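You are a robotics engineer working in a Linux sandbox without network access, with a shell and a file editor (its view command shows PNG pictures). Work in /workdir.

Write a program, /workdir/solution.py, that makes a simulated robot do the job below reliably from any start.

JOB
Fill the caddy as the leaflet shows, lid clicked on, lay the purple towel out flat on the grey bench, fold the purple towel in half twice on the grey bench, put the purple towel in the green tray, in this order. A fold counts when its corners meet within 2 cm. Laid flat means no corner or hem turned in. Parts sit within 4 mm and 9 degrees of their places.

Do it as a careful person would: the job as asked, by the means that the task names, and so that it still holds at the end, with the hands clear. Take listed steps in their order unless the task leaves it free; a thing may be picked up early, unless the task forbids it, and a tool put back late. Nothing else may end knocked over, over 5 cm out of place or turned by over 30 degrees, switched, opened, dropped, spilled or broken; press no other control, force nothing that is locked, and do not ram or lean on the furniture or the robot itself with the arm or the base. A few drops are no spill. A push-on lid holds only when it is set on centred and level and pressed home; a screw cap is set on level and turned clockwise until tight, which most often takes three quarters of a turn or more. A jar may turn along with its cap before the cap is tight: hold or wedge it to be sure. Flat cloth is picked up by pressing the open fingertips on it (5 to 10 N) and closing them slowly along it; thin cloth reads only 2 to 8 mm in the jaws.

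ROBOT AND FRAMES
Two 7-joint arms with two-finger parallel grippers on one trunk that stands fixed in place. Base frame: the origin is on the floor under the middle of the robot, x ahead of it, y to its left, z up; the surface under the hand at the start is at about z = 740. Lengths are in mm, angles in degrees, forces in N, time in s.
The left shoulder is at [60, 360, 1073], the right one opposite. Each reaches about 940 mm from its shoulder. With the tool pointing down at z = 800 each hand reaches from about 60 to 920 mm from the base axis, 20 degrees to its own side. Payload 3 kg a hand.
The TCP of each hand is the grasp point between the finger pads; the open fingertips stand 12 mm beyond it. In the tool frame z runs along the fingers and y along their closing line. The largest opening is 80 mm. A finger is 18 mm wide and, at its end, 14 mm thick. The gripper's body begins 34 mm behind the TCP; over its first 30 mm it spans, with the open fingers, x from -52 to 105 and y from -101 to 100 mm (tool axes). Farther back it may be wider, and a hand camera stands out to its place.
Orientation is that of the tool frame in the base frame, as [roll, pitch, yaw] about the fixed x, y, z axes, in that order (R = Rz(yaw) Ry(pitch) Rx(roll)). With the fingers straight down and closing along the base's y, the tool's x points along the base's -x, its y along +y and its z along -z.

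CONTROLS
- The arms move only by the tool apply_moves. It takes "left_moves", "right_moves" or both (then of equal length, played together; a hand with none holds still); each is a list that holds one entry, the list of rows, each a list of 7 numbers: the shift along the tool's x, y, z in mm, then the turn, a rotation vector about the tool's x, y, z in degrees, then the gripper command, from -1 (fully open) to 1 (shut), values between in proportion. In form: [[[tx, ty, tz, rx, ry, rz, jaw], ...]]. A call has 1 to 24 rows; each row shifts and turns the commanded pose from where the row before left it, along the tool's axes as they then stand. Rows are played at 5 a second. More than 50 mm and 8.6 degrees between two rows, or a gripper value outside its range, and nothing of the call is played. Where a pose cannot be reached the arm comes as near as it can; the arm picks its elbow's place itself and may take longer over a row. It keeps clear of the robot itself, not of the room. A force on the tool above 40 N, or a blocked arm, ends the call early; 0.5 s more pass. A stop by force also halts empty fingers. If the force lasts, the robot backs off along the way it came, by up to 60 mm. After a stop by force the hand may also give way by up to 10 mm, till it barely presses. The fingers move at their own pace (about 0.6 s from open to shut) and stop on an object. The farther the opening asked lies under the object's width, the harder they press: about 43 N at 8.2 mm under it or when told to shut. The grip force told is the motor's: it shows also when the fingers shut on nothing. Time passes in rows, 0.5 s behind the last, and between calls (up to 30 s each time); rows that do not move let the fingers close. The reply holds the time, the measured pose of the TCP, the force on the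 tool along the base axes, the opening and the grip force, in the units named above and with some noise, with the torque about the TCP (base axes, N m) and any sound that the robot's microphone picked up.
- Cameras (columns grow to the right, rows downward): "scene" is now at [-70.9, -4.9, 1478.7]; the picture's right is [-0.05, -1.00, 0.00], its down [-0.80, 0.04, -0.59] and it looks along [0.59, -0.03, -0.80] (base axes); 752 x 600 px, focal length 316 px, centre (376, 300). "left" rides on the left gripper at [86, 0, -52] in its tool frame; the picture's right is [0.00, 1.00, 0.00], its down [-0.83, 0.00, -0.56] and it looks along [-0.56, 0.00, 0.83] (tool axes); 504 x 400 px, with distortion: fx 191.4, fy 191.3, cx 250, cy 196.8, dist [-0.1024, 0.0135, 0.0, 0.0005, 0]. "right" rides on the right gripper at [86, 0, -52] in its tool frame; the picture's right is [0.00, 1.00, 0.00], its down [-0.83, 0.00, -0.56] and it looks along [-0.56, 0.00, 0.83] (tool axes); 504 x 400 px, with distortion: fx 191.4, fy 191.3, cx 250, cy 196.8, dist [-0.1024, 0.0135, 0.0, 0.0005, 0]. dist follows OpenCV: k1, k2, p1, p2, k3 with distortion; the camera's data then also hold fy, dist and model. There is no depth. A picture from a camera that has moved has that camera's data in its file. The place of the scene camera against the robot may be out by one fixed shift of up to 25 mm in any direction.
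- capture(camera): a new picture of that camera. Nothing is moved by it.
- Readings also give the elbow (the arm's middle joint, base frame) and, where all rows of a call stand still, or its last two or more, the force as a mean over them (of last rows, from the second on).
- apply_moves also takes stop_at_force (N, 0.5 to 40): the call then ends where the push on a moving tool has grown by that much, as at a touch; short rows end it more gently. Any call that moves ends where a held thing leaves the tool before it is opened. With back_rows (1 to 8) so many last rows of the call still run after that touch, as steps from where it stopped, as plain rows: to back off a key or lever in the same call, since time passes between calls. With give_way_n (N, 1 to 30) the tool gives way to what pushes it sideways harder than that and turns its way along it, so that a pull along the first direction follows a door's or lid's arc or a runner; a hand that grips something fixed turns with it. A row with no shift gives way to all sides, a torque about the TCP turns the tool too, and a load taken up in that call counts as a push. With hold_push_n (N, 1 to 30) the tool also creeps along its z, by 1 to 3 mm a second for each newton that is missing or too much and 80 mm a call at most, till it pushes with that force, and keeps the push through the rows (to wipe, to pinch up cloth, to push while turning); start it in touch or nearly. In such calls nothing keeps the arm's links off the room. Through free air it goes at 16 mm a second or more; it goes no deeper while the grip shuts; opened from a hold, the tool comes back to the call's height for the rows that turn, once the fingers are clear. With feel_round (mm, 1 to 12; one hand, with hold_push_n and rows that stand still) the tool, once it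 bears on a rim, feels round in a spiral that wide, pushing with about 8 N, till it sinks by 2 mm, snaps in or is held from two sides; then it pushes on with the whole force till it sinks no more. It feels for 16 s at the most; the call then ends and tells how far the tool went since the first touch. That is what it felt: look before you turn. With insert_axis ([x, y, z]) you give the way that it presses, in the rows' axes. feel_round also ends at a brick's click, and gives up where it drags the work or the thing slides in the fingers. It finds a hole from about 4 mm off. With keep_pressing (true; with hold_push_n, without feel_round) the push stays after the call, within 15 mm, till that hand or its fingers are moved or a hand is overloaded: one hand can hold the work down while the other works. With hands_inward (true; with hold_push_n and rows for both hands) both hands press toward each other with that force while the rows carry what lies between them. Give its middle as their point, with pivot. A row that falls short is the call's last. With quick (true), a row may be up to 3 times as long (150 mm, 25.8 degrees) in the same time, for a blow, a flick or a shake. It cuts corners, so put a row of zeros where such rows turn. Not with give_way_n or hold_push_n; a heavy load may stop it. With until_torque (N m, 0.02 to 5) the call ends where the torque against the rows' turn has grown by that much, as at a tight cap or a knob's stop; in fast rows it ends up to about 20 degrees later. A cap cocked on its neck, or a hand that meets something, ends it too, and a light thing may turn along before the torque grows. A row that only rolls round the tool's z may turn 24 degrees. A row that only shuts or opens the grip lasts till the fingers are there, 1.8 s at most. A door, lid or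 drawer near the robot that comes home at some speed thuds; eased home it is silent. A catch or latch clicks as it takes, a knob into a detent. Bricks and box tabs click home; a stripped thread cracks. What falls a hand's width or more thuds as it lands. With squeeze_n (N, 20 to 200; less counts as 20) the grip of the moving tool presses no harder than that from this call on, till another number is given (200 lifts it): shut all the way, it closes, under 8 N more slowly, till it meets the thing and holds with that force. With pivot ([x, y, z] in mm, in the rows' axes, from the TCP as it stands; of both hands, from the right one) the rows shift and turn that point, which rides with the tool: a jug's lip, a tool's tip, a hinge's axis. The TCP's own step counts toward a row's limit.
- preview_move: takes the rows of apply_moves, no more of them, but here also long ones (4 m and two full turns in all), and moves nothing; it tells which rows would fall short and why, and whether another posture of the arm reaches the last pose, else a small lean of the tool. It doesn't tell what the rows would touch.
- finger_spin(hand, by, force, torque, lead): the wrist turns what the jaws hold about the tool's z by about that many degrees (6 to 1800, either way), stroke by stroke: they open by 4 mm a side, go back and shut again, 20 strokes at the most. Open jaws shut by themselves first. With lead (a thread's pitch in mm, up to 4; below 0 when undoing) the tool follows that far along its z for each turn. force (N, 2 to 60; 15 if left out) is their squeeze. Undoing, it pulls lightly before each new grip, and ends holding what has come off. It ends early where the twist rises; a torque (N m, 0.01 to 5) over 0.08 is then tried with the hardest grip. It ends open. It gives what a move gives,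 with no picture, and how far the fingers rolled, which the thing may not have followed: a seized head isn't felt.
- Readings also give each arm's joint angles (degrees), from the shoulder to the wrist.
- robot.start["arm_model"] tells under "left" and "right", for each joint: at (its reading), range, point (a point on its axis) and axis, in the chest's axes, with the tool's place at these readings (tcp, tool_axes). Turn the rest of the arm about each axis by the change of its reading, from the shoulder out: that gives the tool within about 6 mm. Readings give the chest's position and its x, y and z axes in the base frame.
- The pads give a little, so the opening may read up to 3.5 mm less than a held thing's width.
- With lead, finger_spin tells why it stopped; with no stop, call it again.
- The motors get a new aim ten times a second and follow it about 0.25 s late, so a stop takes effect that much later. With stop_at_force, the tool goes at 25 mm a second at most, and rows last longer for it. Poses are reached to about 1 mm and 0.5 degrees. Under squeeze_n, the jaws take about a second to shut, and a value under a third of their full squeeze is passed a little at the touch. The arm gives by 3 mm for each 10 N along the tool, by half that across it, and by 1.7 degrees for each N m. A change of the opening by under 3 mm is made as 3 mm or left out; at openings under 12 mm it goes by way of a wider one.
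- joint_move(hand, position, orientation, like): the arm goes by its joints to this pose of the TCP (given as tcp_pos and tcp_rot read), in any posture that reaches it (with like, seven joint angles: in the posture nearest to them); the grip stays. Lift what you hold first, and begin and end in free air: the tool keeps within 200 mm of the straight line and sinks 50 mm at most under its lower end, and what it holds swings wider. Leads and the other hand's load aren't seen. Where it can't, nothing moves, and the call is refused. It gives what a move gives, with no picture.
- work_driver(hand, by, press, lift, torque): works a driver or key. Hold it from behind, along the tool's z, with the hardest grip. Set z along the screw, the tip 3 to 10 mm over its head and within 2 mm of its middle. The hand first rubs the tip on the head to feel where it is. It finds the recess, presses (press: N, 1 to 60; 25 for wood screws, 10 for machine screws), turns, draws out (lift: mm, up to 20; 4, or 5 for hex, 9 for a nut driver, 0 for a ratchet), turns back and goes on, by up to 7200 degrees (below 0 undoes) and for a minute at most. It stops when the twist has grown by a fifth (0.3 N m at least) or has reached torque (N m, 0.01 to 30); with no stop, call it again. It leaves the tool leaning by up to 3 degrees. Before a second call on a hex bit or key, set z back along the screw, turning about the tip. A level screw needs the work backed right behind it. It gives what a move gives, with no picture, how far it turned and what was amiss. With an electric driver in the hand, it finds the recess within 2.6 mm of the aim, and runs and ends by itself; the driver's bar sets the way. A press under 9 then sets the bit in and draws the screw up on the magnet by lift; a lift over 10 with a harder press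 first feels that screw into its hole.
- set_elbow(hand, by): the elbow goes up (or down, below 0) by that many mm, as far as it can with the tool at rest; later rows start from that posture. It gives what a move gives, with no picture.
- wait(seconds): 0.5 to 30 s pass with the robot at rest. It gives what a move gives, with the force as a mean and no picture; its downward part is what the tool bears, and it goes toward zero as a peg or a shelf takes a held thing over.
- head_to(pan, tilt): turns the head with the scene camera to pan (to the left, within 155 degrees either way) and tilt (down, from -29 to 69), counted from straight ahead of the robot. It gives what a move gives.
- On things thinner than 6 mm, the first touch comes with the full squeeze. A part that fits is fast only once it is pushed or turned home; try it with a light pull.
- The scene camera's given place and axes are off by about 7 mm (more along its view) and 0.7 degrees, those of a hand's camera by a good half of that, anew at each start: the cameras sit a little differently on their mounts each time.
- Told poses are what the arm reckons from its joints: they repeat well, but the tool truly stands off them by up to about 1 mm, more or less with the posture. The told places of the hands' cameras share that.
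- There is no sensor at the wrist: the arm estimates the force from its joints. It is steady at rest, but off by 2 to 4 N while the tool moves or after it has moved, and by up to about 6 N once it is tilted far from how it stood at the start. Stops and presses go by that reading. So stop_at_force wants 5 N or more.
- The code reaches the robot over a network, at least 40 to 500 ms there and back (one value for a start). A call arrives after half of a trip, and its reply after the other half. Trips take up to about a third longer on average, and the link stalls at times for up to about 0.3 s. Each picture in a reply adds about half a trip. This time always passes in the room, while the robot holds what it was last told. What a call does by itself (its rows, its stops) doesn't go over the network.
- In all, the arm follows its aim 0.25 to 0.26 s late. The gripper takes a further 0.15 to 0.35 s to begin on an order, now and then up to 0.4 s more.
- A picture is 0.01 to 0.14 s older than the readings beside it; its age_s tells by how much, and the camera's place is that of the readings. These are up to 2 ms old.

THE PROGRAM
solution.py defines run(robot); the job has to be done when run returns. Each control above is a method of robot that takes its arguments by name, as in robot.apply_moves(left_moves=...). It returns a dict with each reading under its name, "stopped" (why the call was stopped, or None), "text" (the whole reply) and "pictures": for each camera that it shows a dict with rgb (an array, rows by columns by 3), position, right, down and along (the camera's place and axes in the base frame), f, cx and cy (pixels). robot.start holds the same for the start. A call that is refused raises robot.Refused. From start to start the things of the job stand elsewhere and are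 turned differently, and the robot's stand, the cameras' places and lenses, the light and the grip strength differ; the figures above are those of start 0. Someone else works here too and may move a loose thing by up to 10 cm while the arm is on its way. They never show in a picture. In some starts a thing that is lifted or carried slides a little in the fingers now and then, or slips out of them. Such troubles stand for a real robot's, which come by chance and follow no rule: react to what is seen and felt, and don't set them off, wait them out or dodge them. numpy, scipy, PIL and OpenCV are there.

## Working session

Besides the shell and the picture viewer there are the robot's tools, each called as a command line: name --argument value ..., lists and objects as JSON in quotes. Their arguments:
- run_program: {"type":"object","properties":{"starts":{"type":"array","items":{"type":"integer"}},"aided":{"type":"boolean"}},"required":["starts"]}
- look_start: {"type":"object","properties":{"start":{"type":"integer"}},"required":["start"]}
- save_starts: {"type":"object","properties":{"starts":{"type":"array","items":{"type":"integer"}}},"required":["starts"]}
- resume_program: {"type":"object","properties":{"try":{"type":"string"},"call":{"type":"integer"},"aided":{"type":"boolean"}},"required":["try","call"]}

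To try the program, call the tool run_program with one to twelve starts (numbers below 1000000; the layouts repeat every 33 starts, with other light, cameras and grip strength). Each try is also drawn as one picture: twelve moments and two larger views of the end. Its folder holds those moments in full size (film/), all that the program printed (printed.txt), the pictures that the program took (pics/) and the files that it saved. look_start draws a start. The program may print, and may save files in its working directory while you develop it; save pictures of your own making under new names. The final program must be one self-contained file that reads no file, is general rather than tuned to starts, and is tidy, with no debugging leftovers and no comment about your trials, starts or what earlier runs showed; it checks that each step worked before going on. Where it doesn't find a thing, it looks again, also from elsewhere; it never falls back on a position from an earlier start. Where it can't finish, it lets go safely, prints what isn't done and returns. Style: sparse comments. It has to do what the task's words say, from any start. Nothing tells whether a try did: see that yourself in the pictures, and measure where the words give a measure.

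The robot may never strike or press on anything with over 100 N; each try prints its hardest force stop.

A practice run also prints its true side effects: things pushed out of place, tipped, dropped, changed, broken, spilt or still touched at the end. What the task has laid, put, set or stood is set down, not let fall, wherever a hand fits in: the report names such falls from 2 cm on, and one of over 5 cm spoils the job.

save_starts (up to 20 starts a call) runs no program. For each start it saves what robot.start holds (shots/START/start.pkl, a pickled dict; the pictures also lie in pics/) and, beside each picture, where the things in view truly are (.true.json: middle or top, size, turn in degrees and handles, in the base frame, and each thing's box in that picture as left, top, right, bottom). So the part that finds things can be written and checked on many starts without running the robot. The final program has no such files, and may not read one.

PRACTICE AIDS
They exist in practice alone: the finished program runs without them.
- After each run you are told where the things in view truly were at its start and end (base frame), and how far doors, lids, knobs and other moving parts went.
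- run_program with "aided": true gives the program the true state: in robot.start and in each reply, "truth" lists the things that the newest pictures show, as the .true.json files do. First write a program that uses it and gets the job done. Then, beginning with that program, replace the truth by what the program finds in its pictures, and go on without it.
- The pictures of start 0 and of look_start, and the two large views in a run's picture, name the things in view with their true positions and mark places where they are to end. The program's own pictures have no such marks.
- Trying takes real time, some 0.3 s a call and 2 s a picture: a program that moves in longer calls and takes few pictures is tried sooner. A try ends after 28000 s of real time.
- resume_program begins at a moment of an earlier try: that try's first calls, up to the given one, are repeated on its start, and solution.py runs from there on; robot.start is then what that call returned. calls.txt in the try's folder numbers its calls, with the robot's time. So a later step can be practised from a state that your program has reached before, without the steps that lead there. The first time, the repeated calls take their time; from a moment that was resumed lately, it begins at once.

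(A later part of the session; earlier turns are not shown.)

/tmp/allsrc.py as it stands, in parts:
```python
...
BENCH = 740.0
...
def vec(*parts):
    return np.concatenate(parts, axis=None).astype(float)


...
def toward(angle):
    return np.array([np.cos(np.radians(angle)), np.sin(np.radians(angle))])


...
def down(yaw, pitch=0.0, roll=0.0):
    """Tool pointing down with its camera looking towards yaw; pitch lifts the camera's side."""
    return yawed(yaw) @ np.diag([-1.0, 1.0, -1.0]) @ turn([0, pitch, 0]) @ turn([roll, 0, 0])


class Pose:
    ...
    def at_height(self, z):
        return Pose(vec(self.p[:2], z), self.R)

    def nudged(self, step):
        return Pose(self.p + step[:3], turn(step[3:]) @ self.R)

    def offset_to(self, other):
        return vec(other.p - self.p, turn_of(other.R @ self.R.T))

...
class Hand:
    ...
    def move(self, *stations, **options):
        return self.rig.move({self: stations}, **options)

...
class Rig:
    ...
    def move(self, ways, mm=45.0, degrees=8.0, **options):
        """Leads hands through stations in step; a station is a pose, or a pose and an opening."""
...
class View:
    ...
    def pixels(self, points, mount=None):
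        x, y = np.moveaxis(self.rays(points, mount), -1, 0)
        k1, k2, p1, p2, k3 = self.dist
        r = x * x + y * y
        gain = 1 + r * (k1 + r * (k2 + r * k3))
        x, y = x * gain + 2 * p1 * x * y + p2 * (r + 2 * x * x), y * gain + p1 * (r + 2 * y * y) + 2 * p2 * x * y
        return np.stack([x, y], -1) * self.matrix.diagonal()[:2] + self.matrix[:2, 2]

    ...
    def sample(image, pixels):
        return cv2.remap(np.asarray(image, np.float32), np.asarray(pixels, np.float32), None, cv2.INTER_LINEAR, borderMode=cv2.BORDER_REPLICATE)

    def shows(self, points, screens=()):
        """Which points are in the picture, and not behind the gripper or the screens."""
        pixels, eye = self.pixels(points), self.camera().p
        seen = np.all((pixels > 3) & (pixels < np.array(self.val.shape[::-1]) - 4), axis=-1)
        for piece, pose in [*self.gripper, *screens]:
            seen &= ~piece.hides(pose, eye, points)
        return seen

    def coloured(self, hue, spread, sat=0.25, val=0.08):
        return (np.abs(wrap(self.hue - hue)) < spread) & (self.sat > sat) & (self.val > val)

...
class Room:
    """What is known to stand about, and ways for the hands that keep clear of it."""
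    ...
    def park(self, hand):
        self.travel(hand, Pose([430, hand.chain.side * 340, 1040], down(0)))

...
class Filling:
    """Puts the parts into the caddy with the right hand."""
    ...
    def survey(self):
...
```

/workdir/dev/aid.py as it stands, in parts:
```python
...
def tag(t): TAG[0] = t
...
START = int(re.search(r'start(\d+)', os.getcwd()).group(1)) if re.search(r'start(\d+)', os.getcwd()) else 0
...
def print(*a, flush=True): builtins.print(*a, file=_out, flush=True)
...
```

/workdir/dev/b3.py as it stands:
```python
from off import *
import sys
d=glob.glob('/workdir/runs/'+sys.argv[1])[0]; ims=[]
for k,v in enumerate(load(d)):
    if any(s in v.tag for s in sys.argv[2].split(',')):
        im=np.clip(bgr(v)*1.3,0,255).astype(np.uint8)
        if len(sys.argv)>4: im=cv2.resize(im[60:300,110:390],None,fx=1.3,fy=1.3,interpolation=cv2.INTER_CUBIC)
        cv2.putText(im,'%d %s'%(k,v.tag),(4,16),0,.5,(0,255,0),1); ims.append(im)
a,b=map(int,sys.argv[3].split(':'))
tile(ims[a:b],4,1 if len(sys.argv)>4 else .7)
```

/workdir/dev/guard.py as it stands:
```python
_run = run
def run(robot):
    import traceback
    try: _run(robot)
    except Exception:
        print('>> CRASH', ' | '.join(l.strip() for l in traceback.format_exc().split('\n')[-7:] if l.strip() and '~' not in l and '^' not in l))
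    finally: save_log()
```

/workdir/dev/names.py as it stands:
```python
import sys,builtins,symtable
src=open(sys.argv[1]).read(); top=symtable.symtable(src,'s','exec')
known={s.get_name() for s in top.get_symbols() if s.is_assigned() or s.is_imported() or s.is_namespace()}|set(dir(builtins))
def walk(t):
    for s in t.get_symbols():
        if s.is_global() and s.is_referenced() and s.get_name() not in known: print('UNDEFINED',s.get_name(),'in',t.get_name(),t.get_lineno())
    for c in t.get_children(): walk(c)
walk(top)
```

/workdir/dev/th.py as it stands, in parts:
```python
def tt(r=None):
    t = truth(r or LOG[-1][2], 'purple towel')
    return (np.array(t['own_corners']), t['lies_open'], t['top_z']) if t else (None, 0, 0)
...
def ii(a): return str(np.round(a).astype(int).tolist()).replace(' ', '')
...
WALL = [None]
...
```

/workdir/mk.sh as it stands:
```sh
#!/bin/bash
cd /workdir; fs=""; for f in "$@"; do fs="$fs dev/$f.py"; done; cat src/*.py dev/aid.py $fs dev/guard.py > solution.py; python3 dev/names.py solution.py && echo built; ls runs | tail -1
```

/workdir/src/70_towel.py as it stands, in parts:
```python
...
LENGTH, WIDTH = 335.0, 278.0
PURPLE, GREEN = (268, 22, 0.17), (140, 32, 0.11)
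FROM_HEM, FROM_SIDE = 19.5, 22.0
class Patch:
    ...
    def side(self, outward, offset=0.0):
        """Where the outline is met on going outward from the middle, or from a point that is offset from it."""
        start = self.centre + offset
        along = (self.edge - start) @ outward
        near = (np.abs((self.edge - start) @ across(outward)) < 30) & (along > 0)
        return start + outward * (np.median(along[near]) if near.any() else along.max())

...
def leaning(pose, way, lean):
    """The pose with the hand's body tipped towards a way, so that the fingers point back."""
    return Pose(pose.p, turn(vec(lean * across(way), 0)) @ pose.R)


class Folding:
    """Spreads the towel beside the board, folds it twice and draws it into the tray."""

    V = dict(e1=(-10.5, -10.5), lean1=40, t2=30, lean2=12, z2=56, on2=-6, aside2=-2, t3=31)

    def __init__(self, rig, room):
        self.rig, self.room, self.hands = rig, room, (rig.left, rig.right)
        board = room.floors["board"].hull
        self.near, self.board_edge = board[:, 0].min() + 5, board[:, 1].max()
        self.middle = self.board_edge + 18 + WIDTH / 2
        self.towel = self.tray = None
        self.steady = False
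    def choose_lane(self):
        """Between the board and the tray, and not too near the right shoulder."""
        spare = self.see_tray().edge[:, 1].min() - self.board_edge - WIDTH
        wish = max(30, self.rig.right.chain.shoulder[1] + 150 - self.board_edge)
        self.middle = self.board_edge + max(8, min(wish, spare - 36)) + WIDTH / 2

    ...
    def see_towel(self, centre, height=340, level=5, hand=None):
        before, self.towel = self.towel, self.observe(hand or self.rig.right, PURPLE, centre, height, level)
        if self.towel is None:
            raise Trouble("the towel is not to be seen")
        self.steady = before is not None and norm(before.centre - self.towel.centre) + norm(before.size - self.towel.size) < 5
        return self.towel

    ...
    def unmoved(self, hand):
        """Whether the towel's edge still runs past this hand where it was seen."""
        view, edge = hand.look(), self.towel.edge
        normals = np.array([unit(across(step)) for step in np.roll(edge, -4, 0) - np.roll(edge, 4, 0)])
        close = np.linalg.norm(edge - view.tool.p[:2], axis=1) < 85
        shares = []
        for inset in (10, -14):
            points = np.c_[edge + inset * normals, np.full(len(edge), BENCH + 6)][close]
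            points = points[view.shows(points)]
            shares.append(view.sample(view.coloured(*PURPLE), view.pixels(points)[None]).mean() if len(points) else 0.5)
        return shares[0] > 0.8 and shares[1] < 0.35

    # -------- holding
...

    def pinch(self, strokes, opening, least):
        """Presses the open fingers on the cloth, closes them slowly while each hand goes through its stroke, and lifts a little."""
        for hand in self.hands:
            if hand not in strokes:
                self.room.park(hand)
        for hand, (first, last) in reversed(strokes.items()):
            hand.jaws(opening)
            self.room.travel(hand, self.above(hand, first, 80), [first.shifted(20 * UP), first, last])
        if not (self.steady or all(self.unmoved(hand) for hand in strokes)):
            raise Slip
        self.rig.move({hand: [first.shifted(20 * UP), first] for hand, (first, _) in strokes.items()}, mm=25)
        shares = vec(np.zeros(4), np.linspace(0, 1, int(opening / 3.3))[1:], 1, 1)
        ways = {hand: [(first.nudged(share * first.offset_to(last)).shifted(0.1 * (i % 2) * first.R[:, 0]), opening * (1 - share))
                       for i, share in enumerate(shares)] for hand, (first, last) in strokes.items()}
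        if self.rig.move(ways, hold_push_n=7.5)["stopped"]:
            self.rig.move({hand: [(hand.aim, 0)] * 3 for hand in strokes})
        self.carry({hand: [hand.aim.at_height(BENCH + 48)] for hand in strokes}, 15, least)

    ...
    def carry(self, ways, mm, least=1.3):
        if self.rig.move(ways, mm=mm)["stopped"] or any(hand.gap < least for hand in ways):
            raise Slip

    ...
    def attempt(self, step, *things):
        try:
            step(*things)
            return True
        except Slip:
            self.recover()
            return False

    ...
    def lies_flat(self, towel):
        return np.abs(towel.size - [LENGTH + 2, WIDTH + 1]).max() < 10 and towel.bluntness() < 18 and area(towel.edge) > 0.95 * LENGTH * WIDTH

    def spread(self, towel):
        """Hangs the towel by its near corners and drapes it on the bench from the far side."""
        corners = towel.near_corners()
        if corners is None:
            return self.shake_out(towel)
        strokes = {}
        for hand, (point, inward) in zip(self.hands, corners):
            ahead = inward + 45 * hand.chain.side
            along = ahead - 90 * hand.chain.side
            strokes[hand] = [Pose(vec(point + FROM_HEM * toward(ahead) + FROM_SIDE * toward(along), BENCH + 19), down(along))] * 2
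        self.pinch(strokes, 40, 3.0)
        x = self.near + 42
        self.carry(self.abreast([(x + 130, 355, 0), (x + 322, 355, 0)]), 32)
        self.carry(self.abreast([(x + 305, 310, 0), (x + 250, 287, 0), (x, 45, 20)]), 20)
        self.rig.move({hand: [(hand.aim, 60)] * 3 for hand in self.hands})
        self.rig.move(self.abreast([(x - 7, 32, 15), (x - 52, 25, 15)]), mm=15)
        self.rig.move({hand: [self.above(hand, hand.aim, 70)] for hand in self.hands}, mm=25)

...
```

run_program --starts '[34,43,50,52,53,55]' --aided true

```text
start 34: the program ran to its end; ended at 163 s after 82 calls; force stops 0; side effects: none; picture: runs/046_start34/film.png
truly, at the start (base frame, mm): hand cream jar middle [460.0, -186.0, 765.0], turned -140.0 degrees; nail oil bottle middle [390.0, -272.0, 781.0], turned 7.0 degrees; sanding block middle [296.0, -214.0, 760.0], turned -22.0 degrees; nail file middle [316.0, -275.0, 805.0], turned -90.0 degrees; cuticle stick middle [317.0, -312.0, 805.0], turned -90.0 degrees; dotting pen middle [318.0, -352.0, 806.0], turned -90.0 degrees; dusting brush middle [474.0, -287.0, 787.0], turned 163.0 degrees; cream jar lid middle [388.0, -213.0, 754.0], turned -90.0 degrees; purple towel middle [444.0, 48.0, 754.0], its own corners [[460.0, 60.0, 743.0], [557.0, -28.0, 746.0], [390.0, -109.0, 743.0], [325.0, 146.0, 743.0]], 48% lying open; grey bench top [648.0, 52.0, 740.0], turned -90.0 degrees; green tray top [421.0, 373.0, 744.0], turned -103.0 degrees; wooden caddy middle [558.0, -253.0, 762.0], turned -90.0 degrees; caddy work board middle [453.0, -253.0, 755.0], turned -90.0 degrees; caddy leaflet middle [795.0, 15.0, 873.0], turned -105.0 degrees; green tray middle [421.0, 373.0, 749.0], turned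 -103.0 degrees; pink t-shirt middle [762.0, 486.0, 775.0], its own corners (two of the hem, then the upper outer ends) [[786.0, 426.0, 741.0], [739.0, 476.0, 741.0], [772.0, 593.0, 741.0], [800.0, 510.0, 741.0]], the middle of its top edge [783.0, 502.0, 817.0], 17% lying open
truly, at the end (base frame, mm): hand cream jar middle [460.0, -186.0, 765.0], turned -140.0 degrees; nail oil bottle middle [390.0, -272.0, 781.0], turned 7.0 degrees; sanding block middle [296.0, -214.0, 760.0], turned -22.0 degrees; nail file middle [316.0, -275.0, 805.0], turned -90.0 degrees; cuticle stick middle [317.0, -312.0, 805.0], turned -90.0 degrees; dotting pen middle [318.0, -352.0, 806.0], turned -90.0 degrees; dusting brush middle [474.0, -287.0, 787.0], turned 163.0 degrees; cream jar lid middle [388.0, -213.0, 754.0], turned -90.0 degrees; purple towel middle [424.0, 372.0, 758.0], its own corners [[331.0, 333.0, 767.0], [331.0, 331.0, 748.0], [340.0, 325.0, 753.0], [334.0, 314.0, 760.0]], 27% lying open; grey bench top [648.0, 52.0, 740.0], turned -90.0 degrees; green tray top [421.0, 373.0, 744.0], turned -103.0 degrees; green tray middle [421.0, 373.0, 749.0], turned -103.0 degrees; caddy work board middle [453.0, -253.0, 755.0], turned -90.0 degrees; wooden caddy middle [558.0, -253.0, 762.0], turned -90.0 degrees; pink t-shirt middle [762.0, 486.0, 775.0], its own corners (two of the hem, then the upper outer ends) [[786.0, 426.0, 741.0], [739.0, 476.0, 741.0], [772.0, 593.0, 741.0], [800.0, 510.0, 741.0]], the middle of its top edge [783.0, 502.0, 817.0], 17% lying open

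start 43: the program ran to its end; ended at 168 s after 86 calls; force stops 0; side effects: none; picture: runs/046_start43/film.png
truly, at the start (base frame, mm): hand cream jar middle [453.0, -173.0, 765.0], turned -90.0 degrees; nail oil bottle middle [477.0, -251.0, 781.0], turned 44.0 degrees; sanding block middle [292.0, -179.0, 760.0], turned 28.0 degrees; nail file middle [316.0, -275.0, 805.0], turned -90.0 degrees; cuticle stick middle [317.0, -312.0, 805.0], turned -90.0 degrees; dotting pen middle [318.0, -352.0, 806.0], turned -90.0 degrees; dusting brush middle [403.0, -303.0, 787.0], turned -35.0 degrees; cream jar lid middle [388.0, -213.0, 754.0], turned -90.0 degrees; purple towel middle [444.0, 48.0, 754.0], its own corners [[460.0, 60.0, 743.0], [557.0, -28.0, 746.0], [390.0, -109.0, 743.0], [325.0, 146.0, 743.0]], 48% lying open; grey bench top [648.0, 52.0, 740.0], turned -90.0 degrees; green tray top [469.0, 380.0, 744.0], turned -99.0 degrees; wooden caddy middle [558.0, -253.0, 762.0], turned -90.0 degrees; caddy work board middle [453.0, -253.0, 755.0], turned -90.0 degrees; caddy leaflet middle [796.0, -27.0, 873.0], turned -106.0 degrees
truly, at the end (base frame, mm): hand cream jar middle [453.0, -173.0, 765.0], turned -90.0 degrees; nail oil bottle middle [477.0, -251.0, 781.0], turned 44.0 degrees; sanding block middle [292.0, -179.0, 760.0], turned 28.0 degrees; nail file middle [316.0, -275.0, 805.0], turned -90.0 degrees; cuticle stick middle [317.0, -312.0, 805.0], turned -90.0 degrees; dotting pen middle [318.0, -352.0, 806.0], turned -90.0 degrees; dusting brush middle [403.0, -303.0, 787.0], turned -35.0 degrees; cream jar lid middle [388.0, -213.0, 754.0], turned -90.0 degrees; purple towel middle [460.0, 376.0, 756.0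], its own corners [[380.0, 347.0, 770.0], [370.0, 329.0, 747.0], [362.0, 330.0, 752.0], [369.0, 319.0, 762.0]], 28% lying open; grey bench top [648.0, 52.0, 740.0], turned -90.0 degrees; green tray top [469.0, 380.0, 744.0], turned -99.0 degrees; green tray middle [469.0, 380.0, 749.0], turned -99.0 degrees; caddy work board middle [453.0, -253.0, 755.0], turned -90.0 degrees; pink t-shirt middle [762.0, 486.0, 775.0], its own corners (two of the hem, then the upper outer ends) [[786.0, 426.0, 741.0], [739.0, 476.0, 741.0], [772.0, 593.0, 741.0], [800.0, 510.0, 741.0]], the middle of its top edge [783.0, 502.0, 817.0], 17% lying open; wooden caddy middle [558.0, -253.0, 762.0], turned -90.0 degrees

start 50: the program ran to its end; ended at 166 s after 88 calls; force stops 0; side effects: none; picture: runs/046_start50/film.png
truly, at the start (base frame, mm): hand cream jar middle [453.0, -173.0, 765.0], turned -90.0 degrees; nail oil bottle middle [353.0, -300.0, 781.0], turned 117.0 degrees; sanding block middle [297.0, -181.0, 760.0], turned 110.0 degrees; nail file middle [316.0, -275.0, 805.0], turned -90.0 degrees; cuticle stick middle [317.0, -312.0, 805.0], turned -90.0 degrees; dotting pen middle [318.0, -352.0, 806.0], turned -90.0 degrees; dusting brush middle [407.0, -291.0, 787.0], turned 65.0 degrees; cream jar lid middle [377.0, -199.0, 754.0], turned 147.0 degrees; purple towel middle [444.0, 48.0, 754.0], its own corners [[460.0, 60.0, 743.0], [557.0, -28.0, 746.0], [390.0, -109.0, 743.0], [325.0, 146.0, 743.0]], 48% lying open; grey bench top [648.0, 52.0, 740.0], turned -90.0 degrees; green tray top [476.0, 382.0, 744.0], turned -108.0 degrees; wooden caddy middle [558.0, -253.0, 762.0], turned -90.0 degrees; caddy work board middle [453.0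, -253.0, 755.0], turned -90.0 degrees; green tray middle [476.0, 382.0, 749.0], turned -108.0 degrees; caddy leaflet middle [816.0, -6.0, 873.0], turned -75.0 degrees; pink t-shirt middle [762.0, 486.0, 775.0], its own corners (two of the hem, then the upper outer ends) [[786.0, 426.0, 741.0], [739.0, 476.0, 741.0], [772.0, 593.0, 741.0], [800.0, 510.0, 741.0]], the middle of its top edge [783.0, 502.0, 817.0], 17% lying open
truly, at the end (base frame, mm): hand cream jar middle [453.0, -173.0, 765.0], turned -90.0 degrees; nail oil bottle middle [353.0, -300.0, 781.0], turned 117.0 degrees; sanding block middle [297.0, -181.0, 760.0], turned 110.0 degrees; nail file middle [316.0, -275.0, 805.0], turned -90.0 degrees; cuticle stick middle [317.0, -312.0, 805.0], turned -90.0 degrees; dotting pen middle [318.0, -352.0, 806.0], turned -90.0 degrees; dusting brush middle [407.0, -291.0, 787.0], turned 65.0 degrees; cream jar lid middle [377.0, -199.0, 754.0], turned 147.0 degrees; purple towel middle [485.0, 374.0, 757.0], its own corners [[412.0, 336.0, 773.0], [398.0, 331.0, 747.0], [387.0, 330.0, 751.0], [394.0, 304.0, 760.0]], 27% lying open; grey bench top [648.0, 52.0, 740.0], turned -90.0 degrees; green tray top [476.0, 382.0, 744.0], turned -108.0 degrees; green tray middle [476.0, 382.0, 749.0], turned -108.0 degrees; caddy work board middle [453.0, -253.0, 755.0], turned -90.0 degrees; pink t-shirt middle [762.0, 486.0, 775.0], its own corners (two of the hem, then the upper outer ends) [[786.0, 426.0, 741.0], [739.0, 476.0, 741.0], [772.0, 593.0, 741.0], [800.0, 510.0, 741.0]], the middle of its top edge [783.0, 502.0, 817.0], 17% lying open; wooden caddy middle [558.0, -253.0, 762.0], turned -90.0 degrees

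start 52: the program ran to its end; ended at 185 s after 81 calls; force stops 0; side effects: none; picture: runs/046_start52/film.png
truly, at the start (base frame, mm): hand cream jar middle [458.0, -311.0, 765.0], turned -134.0 degrees; nail oil bottle middle [377.0, -381.0, 781.0], turned 129.0 degrees; sanding block middle [263.0, -274.0, 752.0], turned 101.0 degrees; nail file middle [316.0, -375.0, 805.0], turned -90.0 degrees; cuticle stick middle [317.0, -412.0, 805.0], turned -90.0 degrees; dotting pen middle [318.0, -452.0, 806.0], turned -90.0 degrees; dusting brush middle [460.0, -436.0, 787.0], turned 50.0 degrees; cream jar lid middle [389.0, -284.0, 754.0], turned 151.0 degrees; purple towel middle [444.0, -52.0, 754.0], its own corners [[460.0, -40.0, 743.0], [557.0, -128.0, 746.0], [390.0, -209.0, 743.0], [326.0, 46.0, 743.0]], 48% lying open; grey bench top [648.0, -48.0, 740.0], turned -90.0 degrees; green tray top [470.0, 255.0, 744.0], turned -112.0 degrees; caddy work board middle [453.0, -353.0, 755.0], turned -90.0 degrees; wooden caddy middle [558.0, -353.0, 762.0], turned -90.0 degrees; caddy leaflet middle [809.0, -100.0, 873.0], turned -87.0 degrees; green tray middle [470.0, 255.0, 749.0], turned -112.0 degrees
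truly, at the end (base frame, mm): hand cream jar middle [458.0, -311.0, 765.0], turned -134.0 degrees; nail oil bottle middle [377.0, -381.0, 781.0], turned 129.0 degrees; sanding block middle [263.0, -274.0, 752.0], turned 101.0 degrees; nail file middle [316.0, -375.0, 805.0], turned -90.0 degrees; cuticle stick middle [317.0, -412.0, 805.0], turned -90.0 degrees; dotting pen middle [318.0, -452.0, 806.0], turned -90.0 degrees; dusting brush middle [460.0, -436.0, 787.0], turned 50.0 degrees; cream jar lid middle [389.0, -284.0, 754.0], turned 151.0 degrees; purple towel middle [468.0, 250.0, 757.0], its own corners [[372.0, 242.0, 766.0], [375.0, 215.0, 747.0], [370.0, 228.0, 752.0], [370.0, 208.0, 760.0]], 28% lying open; grey bench top [648.0, -48.0, 740.0], turned -90.0 degrees; green tray top [470.0, 255.0, 744.0], turned -112.0 degrees; green tray middle [470.0, 255.0, 749.0], turned -112.0 degrees; caddy work board middle [453.0, -353.0, 755.0], turned -90.0 degrees; wooden caddy middle [558.0, -353.0, 762.0], turned -90.0 degrees; pink t-shirt middle [762.0, 386.0, 775.0], its own corners (two of the hem, then the upper outer ends) [[786.0, 326.0, 741.0], [739.0, 376.0, 741.0], [772.0, 493.0, 741.0], [800.0, 410.0, 741.0]], the middle of its top edge [783.0, 402.0, 817.0], 17% lying open

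start 53: the program ran to its end; ended at 190 s after 103 calls; force stops 0; side effects: none; picture: runs/046_start53/film.png
truly, at the start (base frame, mm): hand cream jar middle [389.0, -154.0, 765.0], turned 94.0 degrees; nail oil bottle middle [409.0, -219.0, 781.0], turned 161.0 degrees; sanding block middle [301.0, -173.0, 760.0], turned -134.0 degrees; nail file middle [316.0, -275.0, 805.0], turned -90.0 degrees; cuticle stick middle [317.0, -312.0, 805.0], turned -90.0 degrees; dotting pen middle [318.0, -352.0, 806.0], turned -90.0 degrees; dusting brush middle [395.0, -286.0, 787.0], turned -137.0 degrees; cream jar lid middle [464.0, -189.0, 754.0], turned 72.0 degrees; purple towel middle [444.0, 48.0, 754.0], its own corners [[460.0, 60.0, 743.0], [557.0, -28.0, 746.0], [390.0, -109.0, 743.0], [325.0, 146.0, 743.0]], 48% lying open; grey bench top [648.0, 52.0, 740.0], turned -90.0 degrees; green tray top [455.0, 329.0, 744.0], turned -58.0 degrees; wooden caddy middle [558.0, -253.0, 762.0], turned -90.0 degrees; green tray middle [455.0, 329.0, 749.0], turned -58.0 degrees; caddy work board middle [453.0, -253.0, 755.0], turned -90.0 degrees; caddy leaflet middle [820.0, -39.0, 873.0], turned -96.0 degrees; pink t-shirt middle [762.0, 486.0, 775.0], its own corners (two of the hem, then the upper outer ends) [[786.0, 426.0, 741.0], [739.0, 476.0, 741.0], [772.0, 593.0, 741.0], [800.0, 510.0, 741.0]], the middle of its top edge [783.0, 502.0, 817.0], 17% lying open
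truly, at the end (base frame, mm): hand cream jar middle [360.0, -221.0, 765.0], turned 97.0 degrees; nail oil bottle middle [409.0, -219.0, 781.0], turned 161.0 degrees; sanding block middle [301.0, -173.0, 760.0], turned -134.0 degrees; nail file middle [316.0, -275.0, 805.0], turned -90.0 degrees; cuticle stick middle [317.0, -312.0, 805.0], turned -90.0 degrees; dotting pen middle [318.0, -352.0, 806.0], turned -90.0 degrees; dusting brush middle [395.0, -286.0, 787.0], turned -137.0 degrees; cream jar lid middle [464.0, -189.0, 754.0], turned 72.0 degrees; purple towel middle [446.0, 315.0, 756.0], its own corners [[385.0, 254.0, 767.0], [402.0, 224.0, 747.0], [392.0, 218.0, 750.0], [399.0, 217.0, 762.0]], 28% lying open; grey bench top [648.0, 52.0, 740.0], turned -90.0 degrees; green tray top [455.0, 329.0, 744.0], turned -58.0 degrees; green tray middle [455.0, 329.0, 749.0], turned -58.0 degrees; caddy work board middle [453.0, -253.0, 755.0], turned -90.0 degrees; wooden caddy middle [558.0, -253.0, 762.0], turned -90.0 degrees; pink t-shirt middle [762.0, 486.0, 775.0], its own corners (two of the hem, then the upper outer ends) [[786.0, 426.0, 741.0], [739.0, 476.0, 741.0], [772.0, 593.0, 741.0], [800.0, 510.0, 741.0]], the middle of its top edge [783.0, 502.0, 817.0], 17% lying open

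start 55: the program ran to its end; ended at 167 s after 81 calls; force stops 0; side effects: none; picture: runs/046_start55/film.png
truly, at the start (base frame, mm): hand cream jar middle [472.0, -256.0, 765.0], turned 8.0 degrees; nail oil bottle middle [388.0, -365.0, 781.0], turned 92.0 degrees; sanding block middle [264.0, -420.0, 752.0], turned 88.0 degrees; nail file middle [316.0, -375.0, 805.0], turned -90.0 degrees; cuticle stick middle [317.0, -412.0, 805.0], turned -90.0 degrees; dotting pen middle [318.0, -452.0, 806.0], turned -90.0 degrees; dusting brush middle [444.0, -387.0, 787.0], turned -36.0 degrees; cream jar lid middle [388.0, -313.0, 754.0], turned -90.0 degrees; purple towel middle [444.0, -52.0, 754.0], its own corners [[460.0, -40.0, 743.0], [557.0, -128.0, 746.0], [390.0, -209.0, 743.0], [326.0, 46.0, 743.0]], 48% lying open; grey bench top [648.0, -48.0, 740.0], turned -90.0 degrees; green tray top [416.0, 258.0, 744.0], turned -88.0 degrees; wooden caddy middle [558.0, -353.0, 762.0], turned -90.0 degrees; caddy work board middle [453.0, -353.0, 755.0], turned -90.0 degrees; caddy leaflet middle [747.0, 23.0, 873.0], turned -74.0 degrees; green tray middle [416.0, 258.0, 749.0], turned -88.0 degrees; laundry bin middle [839.0, -427.0, 770.0], turned -92.0 degrees
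truly, at the end (base frame, mm): hand cream jar middle [472.0, -256.0, 765.0], turned 8.0 degrees; nail oil bottle middle [388.0, -365.0, 781.0], turned 92.0 degrees; sanding block middle [264.0, -420.0, 752.0], turned 88.0 degrees; nail file middle [316.0, -375.0, 805.0], turned -90.0 degrees; cuticle stick middle [317.0, -412.0, 805.0], turned -90.0 degrees; dotting pen middle [318.0, -452.0, 806.0], turned -90.0 degrees; dusting brush middle [444.0, -387.0, 787.0], turned -36.0 degrees; cream jar lid middle [388.0, -313.0, 754.0], turned -90.0 degrees; purple towel middle [413.0, 251.0, 756.0], its own corners [[328.0, 205.0, 766.0], [342.0, 182.0, 747.0], [330.0, 186.0, 751.0], [342.0, 171.0, 762.0]], 27% lying open; grey bench top [648.0, -48.0, 740.0], turned -90.0 degrees; green tray top [416.0, 258.0, 744.0], turned -88.0 degrees; green tray middle [416.0, 258.0, 749.0], turned -88.0 degrees; caddy work board middle [453.0, -353.0, 755.0], turned -90.0 degrees; wooden caddy middle [558.0, -353.0, 762.0], turned -90.0 degrees; pink t-shirt middle [762.0, 386.0, 775.0], its own corners (two of the hem, then the upper outer ends) [[786.0, 326.0, 741.0], [739.0, 376.0, 741.0], [772.0, 493.0, 741.0], [800.0, 410.0, 741.0]], the middle of its top edge [783.0, 402.0, 817.0], 17% lying open; caddy leaflet middle [747.0, 23.0, 873.0], turned -74.0 degrees
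```

```bash
cd /workdir && python3 sum.py 046
```

```text
== 046_start34 {'e1': (-8, -8)}
   #38 [338,280] y0 b8 a1.00 | FLAT 1.0 7.0
   #54 [170,286] y-1 b12 a0.50 | STRIP right [10,-7] left [4,-11] z[7,9] 0.51 17.0
   #66 [176,154] y0 b12 a0.27 | PACK B[10,-7] C[6,-15] D[3,2] z[4,8,15,22] spread 17 0.27 36.0
   #82 [176,152] y-12 b12 a0.27 | PACK B[10,-4] C[6,-16] D[0,2] z[8,13,20,27] spread 19 0.27 46.0
   gaps ['[4.2, 4.2]', '[4.0, 4.4]', '[5.1]', '[9.7]'] 
== 046_start43 {'e1': (-5.5, -5.5)}
   #38 [339,279] y0 b6 a1.00 | FLAT 1.0 7.0
   #54 [177,286] y1 b8 a0.52 | STRIP right [-8,-2] left [-8,-2] z[7,7] 0.52 31.0
   #66 [179,152] y4 b16 a0.27 | PACK B[-8,-1] C[3,-10] D[16,10] z[3,8,18,22] spread 26 0.27 44.0
   #86 [175,153] y-9 b21 a0.26 | PACK B[-8,0] C[1,-10] D[7,19] z[7,12,22,30] spread 30 0.28 34.0
   gaps ['[4.8, 4.5]', '[4.2, 4.2]', '[4.5]', '[7.3]'] 
== 046_start50 {'e1': (-3, -3)}
   #38 [339,279] y1 b10 a0.99 | FLAT 1.0 7.0
   #54 [175,290] y-1 b11 a0.52 | STRIP right [-12,-4] left [-15,-4] z[5,3] 0.51 41.0
   #66 [179,161] y3 b18 a0.28 | PACK B[-13,-2] C[-4,-29] D[22,5] z[3,6,13,42] spread 42 0.27 56.0
   #88 [179,163] y-4 b23 a0.28 | PACK B[-11,-2] C[-2,-27] D[14,6] z[7,11,20,33] spread 37 0.27 40.0
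   gaps ['[4.4, 4.2]', '[4.2, 4.0]', '[4.6]', '[6.8]'] 
== 046_start52 {'e1': (-10, -5)}
   #38 [339,279] y0 b6 a1.00 | FLAT 1.0 6.0
   #54 [175,286] y-3 b11 a0.51 | STRIP right [-10,10] left [10,7] z[8,7] 0.52 25.0
   #66 [176,157] y-2 b15 a0.27 | PACK B[-9,11] C[0,-11] D[-2,20] z[3,8,15,22] spread 31 0.27 36.0
   #81 [171,150] y-23 b13 a0.25 | PACK B[-10,10] C[-2,-8] D[-13,24] z[7,12,20,26] spread 34 0.28 37.0
   gaps ['[4.7, 4.7]', '[5.0, 4.3]', '[4.1]', '[7.9]'] 
== 046_start53 {'e1': (-8, -3)}
   #38 [338,280] y-0 b5 a1.00 | FLAT 1.0 8.0
   #54 [176,292] y2 b11 a0.52 | STRIP right [-10,-3] left [-12,-1] z[6,4] 0.51 33.0
   #61 CLEAR fold_along right 12
   #66 [179,149] y2 b12 a0.27 | PACK B[-11,-2] C[-2,-2] D[6,18] z[3,7,18,23] spread 26 0.27 48.0
   #76 FAIL draw_in pinch Slip() [4.1, 34.8]
   #76 FAIL draw_in Slip() [4.1, 34.8]
   #87 [174,153] y-1 b15 a0.27 | PACK B[-11,-2] C[-3,-2] D[5,20] z[3,7,19,23] spread 27 0.27 47.0
   #103 [177,159] y21 b20 a0.28 | PACK B[-11,-2] C[-5,-5] D[-5,34] z[7,10,22,27] spread 40 0.28 35.0
   gaps ['[4.1, 4.1]', '[4.1, 4.1]', '[4.8]', '[6.7]'] 
== 046_start55 {'e1': (-11, -2)}
   #38 [338,279] y5 b10 a0.99 | FLAT 1.0 6.0
   #54 [177,284] y-1 b13 a0.51 | STRIP right [-13,5] left [6,4] z[5,7] 0.51 26.0
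   #66 [177,157] y0 b13 a0.28 | PACK B[-14,5] C[-1,-10] D[-11,23] z[3,6,18,22] spread 34 0.27 42.0
   #81 [176,155] y-0 b15 a0.27 | PACK B[-12,4] C[0,-11] D[-14,23] z[7,11,22,26] spread 37 0.27 38.0
   gaps ['[4.2, 4.2]', '[3.8, 4.0]', '[4.2]', '[6.5]'] 
```

```bash
cd /workdir && cat > dev/x1.py <<'E'
def fold_across(self, towel, e=(0, 0), z=24, lean=10, op=30, shift=13, sweep=0, zs=26, side=0, o=45):
    ahead, strokes = towel.axes[:, 0], {}
    for hand in self.hands:
        outward = hand.chain.side * towel.axes[:, 1]
        hems = [towel.side(sense * ahead, 95 * outward) for sense in (1, -1)]
        on = (np.mean(hems, axis=0) - towel.centre) @ ahead + e[hand is self.rig.right]
        point = towel.side(outward) - FROM_SIDE * outward + on * ahead
        strokes[hand] = [Pose(vec(point, BENCH + 19), down(towel.yaw - 90))] * 2
    self.pinch(strokes, o, 3.0)
    def ab(st, dy=0):
        return {hand: [leaning(Pose([x, self.middle + dy + hand.chain.side * (WIDTH / 2 - FROM_SIDE + 2), BENCH + z], down(-90)), toward(0), l) for x, z, l in st] for hand in self.hands}
    x = self.near + 30
    self.carry(ab([(self.near + LENGTH / 2, 190, 0), (x, 190, 15)], -side), 20)
    def st(t):
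        c = tt(self.rig.state)[0]
        if c is not None: NOTE.append('%s %s%s' % (t, ii(c[2, :2] - c[1, :2]), ii(c[3, :2] - c[0, :2])))
    st('hang')
    self.carry(ab([(x + 15, 168, 15), (x + 60, 140, 15)], -side), 15)
    self.carry(ab([(x + 160, 62, lean), (x + 180, z, lean)]), 15)
    st('held')
    end = x + 180 + shift
    zz = z - shift * np.tan(np.radians(lean)) * (shift > 0)
    w = ab([(end, zz, lean)])
    self.rig.move({hand: [(hand.aim.nudged(k * hand.aim.offset_to(w[hand][0])), 4 + (op - 4) * k) for k in (0.33, 0.67, 1, 1, 1)] for hand in self.hands})
    st('open')
    self.rig.move(ab(([(end + sweep, zs, lean)] if sweep else []) + [(end + sweep + 5, 75, lean), (end + sweep - 10, 150, 10)]), mm=12)
NOTE = []
def run(robot):
    rig = Rig(robot); room = Room(rig); F = Filling(rig, room)
    room.park(rig.left); F.survey(); WALL[0] = room
    T = Folding(rig, room); T.choose_lane()
    lane, half = vec(T.near + LENGTH / 2, T.middle), vec(T.near + 125, T.middle)
    towel = T.see_towel(lane)
    for var in VARS[START]:
        for k in range(4):
            if T.lies_flat(towel): break
            T.attempt(T.spread, towel); towel = T.see_towel(lane)
        else: print('>> RES no flat'); return
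        gaps = [l for l in open('out.txt') if l.startswith('GAPS')][-1].split('pinch')[-1].strip()
        NOTE.clear(); tag('x')
        ok = T.attempt(lambda: fold_across(T, towel, **var)); tag('')
        towel = T.see_towel(half, 260, 8); c, lo, top = tt(); d = (c[:, :2] - c[1, :2]) @ towel.axes
        print('>> RES sp%d%s' % (k, gaps.replace(' ', '')), str(var).replace("'", '').replace(' ', ''), *NOTE, 'END', ii(d[2]), ii(d[3] - d[0]), 'top %d' % (top - 740), ii(towel.size))
E
cat > dev/vars.py <<'E'
VARS = {67: [dict(), dict(shift=0, sweep=40), dict(z=29, lean=30, shift=0, sweep=20, zs=36), dict(z=48, lean=40, shift=0, op=25, e=(-9, -9)), dict(z=22, lean=0, shift=13, sweep=30), dict(e=(-4, -4))],
 76: [dict(z=26, lean=22, shift=0), dict(z=26, lean=22, shift=0, sweep=35, zs=28), dict(z=26, lean=22, shift=0, e=(-4, -4)), dict(z=22, lean=0, shift=0, op=20, sweep=45, zs=24), dict(e=(4, 4)), dict(shift=0)]}
E
cat > r.sh <<'E'
#!/bin/bash
cd /workdir; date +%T; for d in runs/$1*; do echo "== $d"; grep -hE '>> (RES|CRASH|FAIL|TROUBLE|MOVED)|   ! ' $d/out.txt | cut -c4-${2:-260}; done
E
chmod +x r.sh; ./mk.sh vars th x1
```

```text
built
046_start55
```

run_program --starts '[67,76]' --aided true

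```text
start 67: the program ran to its end; ended at 319 s after 129 calls; force stops 0; side effects: none; picture: runs/047_start67/film.png
truly, at the start (base frame, mm): hand cream jar middle [460.0, -186.0, 765.0], turned -140.0 degrees; nail oil bottle middle [390.0, -272.0, 781.0], turned 7.0 degrees; sanding block middle [296.0, -214.0, 760.0], turned -22.0 degrees; nail file middle [316.0, -275.0, 805.0], turned -90.0 degrees; cuticle stick middle [316.0, -312.0, 805.0], turned -90.0 degrees; dotting pen middle [318.0, -352.0, 806.0], turned -90.0 degrees; dusting brush middle [474.0, -287.0, 787.0], turned 163.0 degrees; cream jar lid middle [388.0, -213.0, 754.0], turned -90.0 degrees; purple towel middle [444.0, 48.0, 754.0], its own corners [[460.0, 60.0, 743.0], [557.0, -28.0, 746.0], [390.0, -109.0, 743.0], [326.0, 146.0, 743.0]], 48% lying open; grey bench top [648.0, 52.0, 740.0], turned -90.0 degrees; green tray top [421.0, 373.0, 744.0], turned -103.0 degrees; wooden caddy middle [558.0, -253.0, 762.0], turned -90.0 degrees; caddy work board middle [453.0, -253.0, 755.0], turned -90.0 degrees; caddy leaflet middle [795.0, 15.0, 873.0], turned -105.0 degrees; laundry bin middle [801.0, -373.0, 770.0], turned -70.0 degrees; green tray middle [421.0, 373.0, 749.0], turned -103.0 degrees
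truly, at the end (base frame, mm): hand cream jar middle [460.0, -186.0, 765.0], turned -140.0 degrees; nail oil bottle middle [390.0, -272.0, 781.0], turned 7.0 degrees; sanding block middle [296.0, -214.0, 760.0], turned -22.0 degrees; nail file middle [316.0, -275.0, 805.0], turned -90.0 degrees; cuticle stick middle [316.0, -312.0, 805.0], turned -90.0 degrees; dotting pen middle [318.0, -352.0, 806.0], turned -90.0 degrees; dusting brush middle [474.0, -287.0, 787.0], turned 163.0 degrees; cream jar lid middle [388.0, -213.0, 754.0], turned -90.0 degrees; purple towel middle [428.0, 33.0, 743.0], its own corners [[596.0, 169.0, 743.0], [593.0, -109.0, 743.0], [256.0, -99.0, 743.0], [259.0, 172.0, 743.0]], 100% lying open; grey bench top [648.0, 52.0, 740.0], turned -90.0 degrees; green tray top [421.0, 373.0, 744.0], turned -103.0 degrees; green tray middle [421.0, 373.0, 749.0], turned -103.0 degrees; caddy leaflet middle [795.0, 15.0, 873.0], turned -105.0 degrees; wooden caddy middle [558.0, -253.0, 762.0], turned -90.0 degrees; caddy work board middle [453.0, -253.0, 755.0], turned -90.0 degrees; pink t-shirt middle [762.0, 485.0, 775.0], its own corners (two of the hem, then the upper outer ends) [[786.0, 425.0, 741.0], [739.0, 476.0, 741.0], [772.0, 593.0, 741.0], [801.0, 510.0, 741.0]], the middle of its top edge [784.0, 501.0, 817.0], 17% lying open

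start 76: the program ran to its end; ended at 577 s after 240 calls; force stops 0; side effects: none; picture: runs/047_start76/film.png
truly, at the start (base frame, mm): hand cream jar middle [453.0, -173.0, 765.0], turned -90.0 degrees; nail oil bottle middle [477.0, -251.0, 781.0], turned 44.0 degrees; sanding block middle [292.0, -179.0, 760.0], turned 28.0 degrees; nail file middle [316.0, -275.0, 805.0], turned -90.0 degrees; cuticle stick middle [316.0, -312.0, 805.0], turned -90.0 degrees; dotting pen middle [318.0, -352.0, 806.0], turned -90.0 degrees; dusting brush middle [403.0, -303.0, 787.0], turned -35.0 degrees; cream jar lid middle [388.0, -213.0, 754.0], turned -90.0 degrees; purple towel middle [444.0, 48.0, 754.0], its own corners [[460.0, 60.0, 743.0], [557.0, -28.0, 746.0], [390.0, -109.0, 743.0], [326.0, 146.0, 743.0]], 48% lying open; grey bench top [648.0, 52.0, 740.0], turned -90.0 degrees; green tray top [469.0, 380.0, 744.0], turned -99.0 degrees; wooden caddy middle [558.0, -253.0, 762.0], turned -90.0 degrees; caddy work board middle [453.0, -253.0, 755.0], turned -90.0 degrees; green tray middle [469.0, 380.0, 749.0], turned -99.0 degrees; caddy leaflet middle [796.0, -27.0, 873.0], turned -106.0 degrees; laundry bin middle [856.0, -408.0, 770.0], turned -93.0 degrees
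truly, at the end (base frame, mm): hand cream jar middle [453.0, -173.0, 765.0], turned -90.0 degrees; nail oil bottle middle [477.0, -251.0, 781.0], turned 44.0 degrees; sanding block middle [292.0, -179.0, 760.0], turned 28.0 degrees; nail file middle [316.0, -275.0, 805.0], turned -90.0 degrees; cuticle stick middle [316.0, -312.0, 805.0], turned -90.0 degrees; dotting pen middle [318.0, -352.0, 806.0], turned -90.0 degrees; dusting brush middle [403.0, -303.0, 787.0], turned -35.0 degrees; cream jar lid middle [388.0, -213.0, 754.0], turned -90.0 degrees; purple towel middle [356.0, 16.0, 750.0], its own corners [[331.0, -9.0, 743.0], [258.0, -76.0, 744.0], [241.0, -85.0, 738.0], [274.0, 180.0, 743.0]], 51% lying open; grey bench top [648.0, 52.0, 740.0], turned -90.0 degrees; green tray top [469.0, 380.0, 744.0], turned -99.0 degrees; green tray middle [469.0, 380.0, 749.0], turned -99.0 degrees; caddy leaflet middle [796.0, -27.0, 873.0], turned -106.0 degrees; wooden caddy middle [558.0, -253.0, 762.0], turned -90.0 degrees; caddy work board middle [453.0, -253.0, 755.0], turned -90.0 degrees; pink t-shirt middle [762.0, 485.0, 775.0], its own corners (two of the hem, then the upper outer ends) [[786.0, 425.0, 741.0], [739.0, 476.0, 741.0], [772.0, 593.0, 741.0], [801.0, 510.0, 741.0]], the middle of its top edge [784.0, 501.0, 817.0], 17% lying open
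```

```bash
cd /workdir && ./r.sh 047
```

```text
03:08:40
== runs/047_start67
RES sp1[4.3,4.3] {} hang [-14,-6][-8,0] held [-12,-4][-12,-2] open [-11,-4][-13,-2] END [-11,-4] [-13,-2] top 27 [175,287]
! stopped in row 10 (left hand): the held thing left the tool
! stopped in row 12 (right hand): the held thing left the tool
RES no flat
== runs/047_start76
MOVED
FAIL x pinch Slip() [45.0, 44.5]
RES sp1[4.2,4.3] {z:26,lean:22,shift:0} END [-335,1] [-337,-5] top 7 [337,276]
RES sp0[4.2,4.3] {z:26,lean:22,shift:0,sweep:35,zs:28} hang [-14,-6][-8,0] held [-14,-2][-13,-2] open [-15,-3][-13,-2] END [-13,-3] [-14,-2] top 19 [175,286]
! stopped in row 12 (left hand): the held thing left the tool
MOVED
FAIL x pinch Slip() [44.6, 44.6]
RES sp3[4.3,4.2] {z:26,lean:22,shift:0,e:(-4,-4)} END [-334,2] [-337,-3] top 7 [337,276]
RES sp0[4.3,4.2] {z:22,lean:0,shift:0,op:20,sweep:45,zs:24} hang [-6,1][-15,1] held [-15,-3][-19,-1] open [-15,-3][-18,-1] END [-15,-3] [-18,-2] top 28 [171,285]
RES no flat
```

```bash
cd /workdir && grep -hE '>> SEE|GAPS' runs/047_*/out.txt | cut -c1-170; cd dev; python3 b3.py 047_start67 towel 2:10
```

```text
>> SEE #19 [236,248] y26 b52 a0.47 0.48 42.0
GAPS spread pinch [4.3, 4.3]
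>> SEE #38 [338,279] y-0 b6 a1.00 | FLAT [[308,141,4],[303,-136,5],[-33,-134,3],[-28,140,3]] near 290 1.0 8.0
GAPS x pinch [4.3, 4.0]
>> SEE #59 [175,287] y0 b8 a0.52 | STRIP right [-11,-4] left [-13,-2] z[5,4] 0.53 27.0
GAPS spread pinch [4.3, 6.5]
>> SEE #77 [176,277] y-5 b35 a0.48 | STRIP right [-12,-4] left [-56,170] z[3,3] 0.49 31.0
GAPS spread pinch [4.3, 6.1]
>> SEE #94 [177,276] y-6 b32 a0.48 | STRIP right [-13,-6] left [-73,174] z[1,3] 0.49 32.0
GAPS spread pinch [4.3, 7.9]
>> SEE #112 [176,279] y-4 b34 a0.48 | STRIP right [-15,-8] left [-70,179] z[3,3] 0.49 31.0
GAPS spread pinch [4.3, 4.3]
>> SEE #129 [340,278] y-1 b6 a0.99 | FLAT [[306,135,3],[303,-143,3],[-34,-133,3],[-31,138,3]] near 290 1.0 7.0
>> SEE #19 [236,248] y26 b52 a0.47 0.48 42.0
GAPS spread pinch [4.2, 4.3]
>> SEE #38 [339,279] y0 b6 a0.99 | FLAT [[306,141,4],[304,-137,5],[-31,-140,3],[-31,132,3]] near 285 1.0 7.0
>> SEE #59 [337,276] y1 b7 a0.97 | FLAT [[306,141,4],[304,-137,5],[-31,-140,3],[-31,132,3]] near 285 1.0 7.0
GAPS x pinch [4.2, 4.2]
>> SEE #78 [175,286] y1 b8 a0.52 | STRIP right [-13,-3] left [-14,-2] z[3,3] 0.53 19.0
GAPS spread pinch [5.8, 7.2]
>> SEE #96 [173,277] y-3 b30 a0.48 | STRIP right [-12,-5] left [-56,170] z[0,3] 0.48 30.0
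GAPS spread pinch [4.6, 7.0]
>> SEE #113 [176,277] y-7 b35 a0.48 | STRIP right [-14,-5] left [-71,179] z[-1,3] 0.5 30.0
GAPS spread pinch [4.3, 4.2]
>> SEE #130 [340,278] y-3 b8 a1.00 | FLAT [[310,125,3],[298,-151,3],[-36,-133,3],[-27,138,3]] near 285 1.0 7.0
>> SEE #151 [337,276] y-3 b7 a0.98 | FLAT [[310,125,3],[298,-151,3],[-36,-133,3],[-27,138,3]] near 285 1.0 7.0
GAPS x pinch [4.3, 4.5]
>> SEE #172 [171,285] y-0 b8 a0.51 | STRIP right [-15,-3] left [-18,-2] z[3,3] 0.52 28.0
GAPS spread pinch [4.2, 8.0]
>> SEE #191 [169,277] y-7 b28 a0.48 | STRIP right [-13,-3] left [-57,171] z[1,3] 0.49 30.0
GAPS spread pinch [4.3, 7.7]
>> SEE #208 [171,278] y-7 b30 a0.48 | STRIP right [-13,-7] left [-66,177] z[0,3] 0.49 31.0
GAPS spread pinch [4.5, 6.4]
>> SEE #223 [177,280] y-6 b34 a0.49 | STRIP right [-14,-10] left [-64,174] z[-1,3] 0.5 30.0
GAPS spread pinch [4.3, 6.2]
>> SEE #240 [180,280] y-8 b34 a0.49 | STRIP right [-16,-11] left [-82,180] z[-2,3] 0.51 32.0
```

View /workdir/pics/a.png

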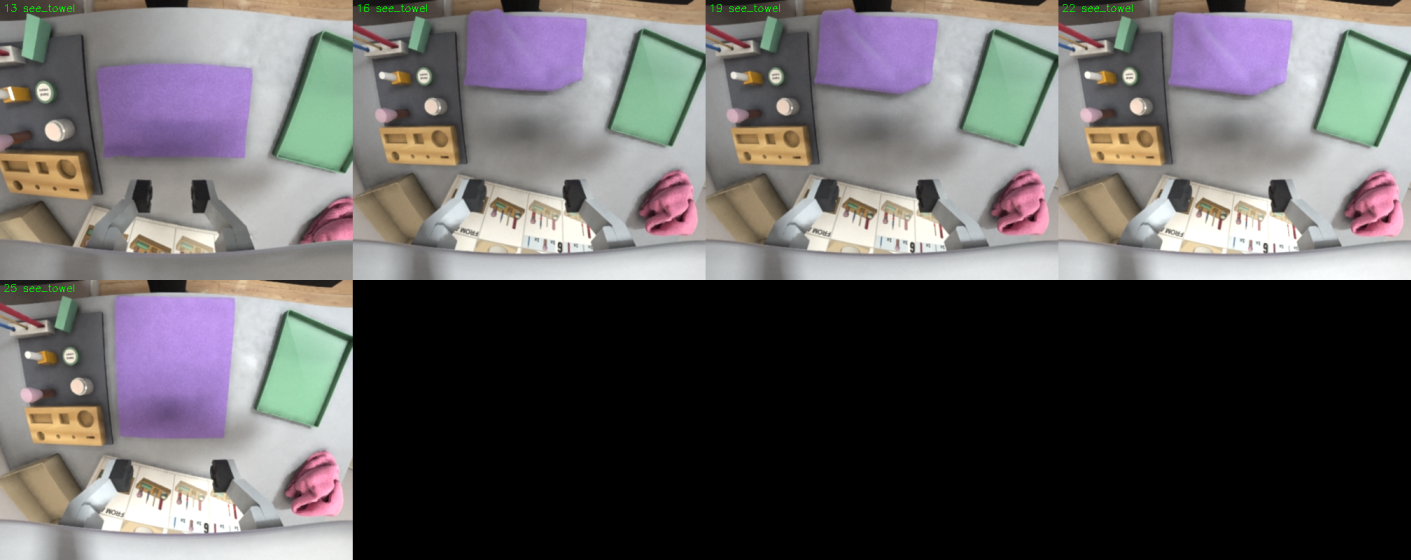

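```bash
cd /workdir && python3 - <<'E'
s=open('src/70_towel.py').read()
s=s.replace("def pinch(self, strokes, opening, least):","def pinch(self, strokes, opening, least, push=7.5):").replace("hold_push_n=7.5)","hold_push_n=push)")
s=s.replace("""        shares = []
        for inset in (10, -14):
            points = np.c_[edge + inset * normals, np.full(len(edge), BENCH + 6)][close]
            points = points[view.shows(points)]
            shares.append(view.sample(view.coloured(*PURPLE), view.pixels(points)[None]).mean() if len(points) else 0.5)
        return shares[0] > 0.8 and shares[1] < 0.35""","""        for inset in (10, -14):
            points = np.c_[edge + inset * normals, np.full(len(edge), BENCH + 6)][close]
            points = points[view.shows(points)]
            if len(points) > 10 and abs(view.sample(view.coloured(*PURPLE), view.pixels(points)[None]).mean() - (inset > 0)) > 0.4:
                return False
        return True""")
s=s.replace("""        self.pinch(strokes, 40, 3.0)
        x = self.near + 42
""","""        for push in self.V["pushes"] if abs(towel.size[0] - LENGTH / 2) < 25 else (7.5,):
            self.pinch(strokes, 40, 3.0, push)
            if max(hand.gap for hand in self.hands) < 5.4:
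                break
            self.rig.move({hand: [hand.aim.at_height(BENCH + 21)] + [(hand.aim.at_height(BENCH + 21), 40)] * 3 for hand in self.hands}, mm=15)
            self.steady = True
        else:
            raise Slip
        x = self.near + 50
""").replace("V = dict(e1=","V = dict(pushes=(4.5, 3.5, 5.5, 2.5), e1=")
open('src/70_towel.py','w').write(s)
s=open('dev/x1.py').read()
s=s.replace("gaps = [l for l in open('out.txt') if l.startswith('GAPS')][-1].split('pinch')[-1].strip()","gaps = ''.join(l.split('pinch')[-1].strip() for l in open('out.txt').read().split('>> RES')[-1].split('\\n') if l.startswith('GAPS'))")
s=s.replace("    st('hang')\n","").replace("    st('open')\n","").replace("z=24, lean=10, op=30, shift=13, sweep=0, zs=26","z=26, lean=22, op=30, shift=0, sweep=35, zs=28").replace("e[hand is self.rig.right]","(e if np.isscalar(e) else e[hand is self.rig.right])")
open('dev/x1.py','w').write(s)
E
cat > dev/vars.py <<'E'
VARS = {100: [dict(e=e) for e in (-9, -5, -12, -7, -14, -3)], 109: [dict(e=e, o=30) for e in (-9, -5, -12)] + [dict(e=e, o=60) for e in (-9, -5, -12)]}
E
./mk.sh vars th x1
```

```text
built
047_start76
```

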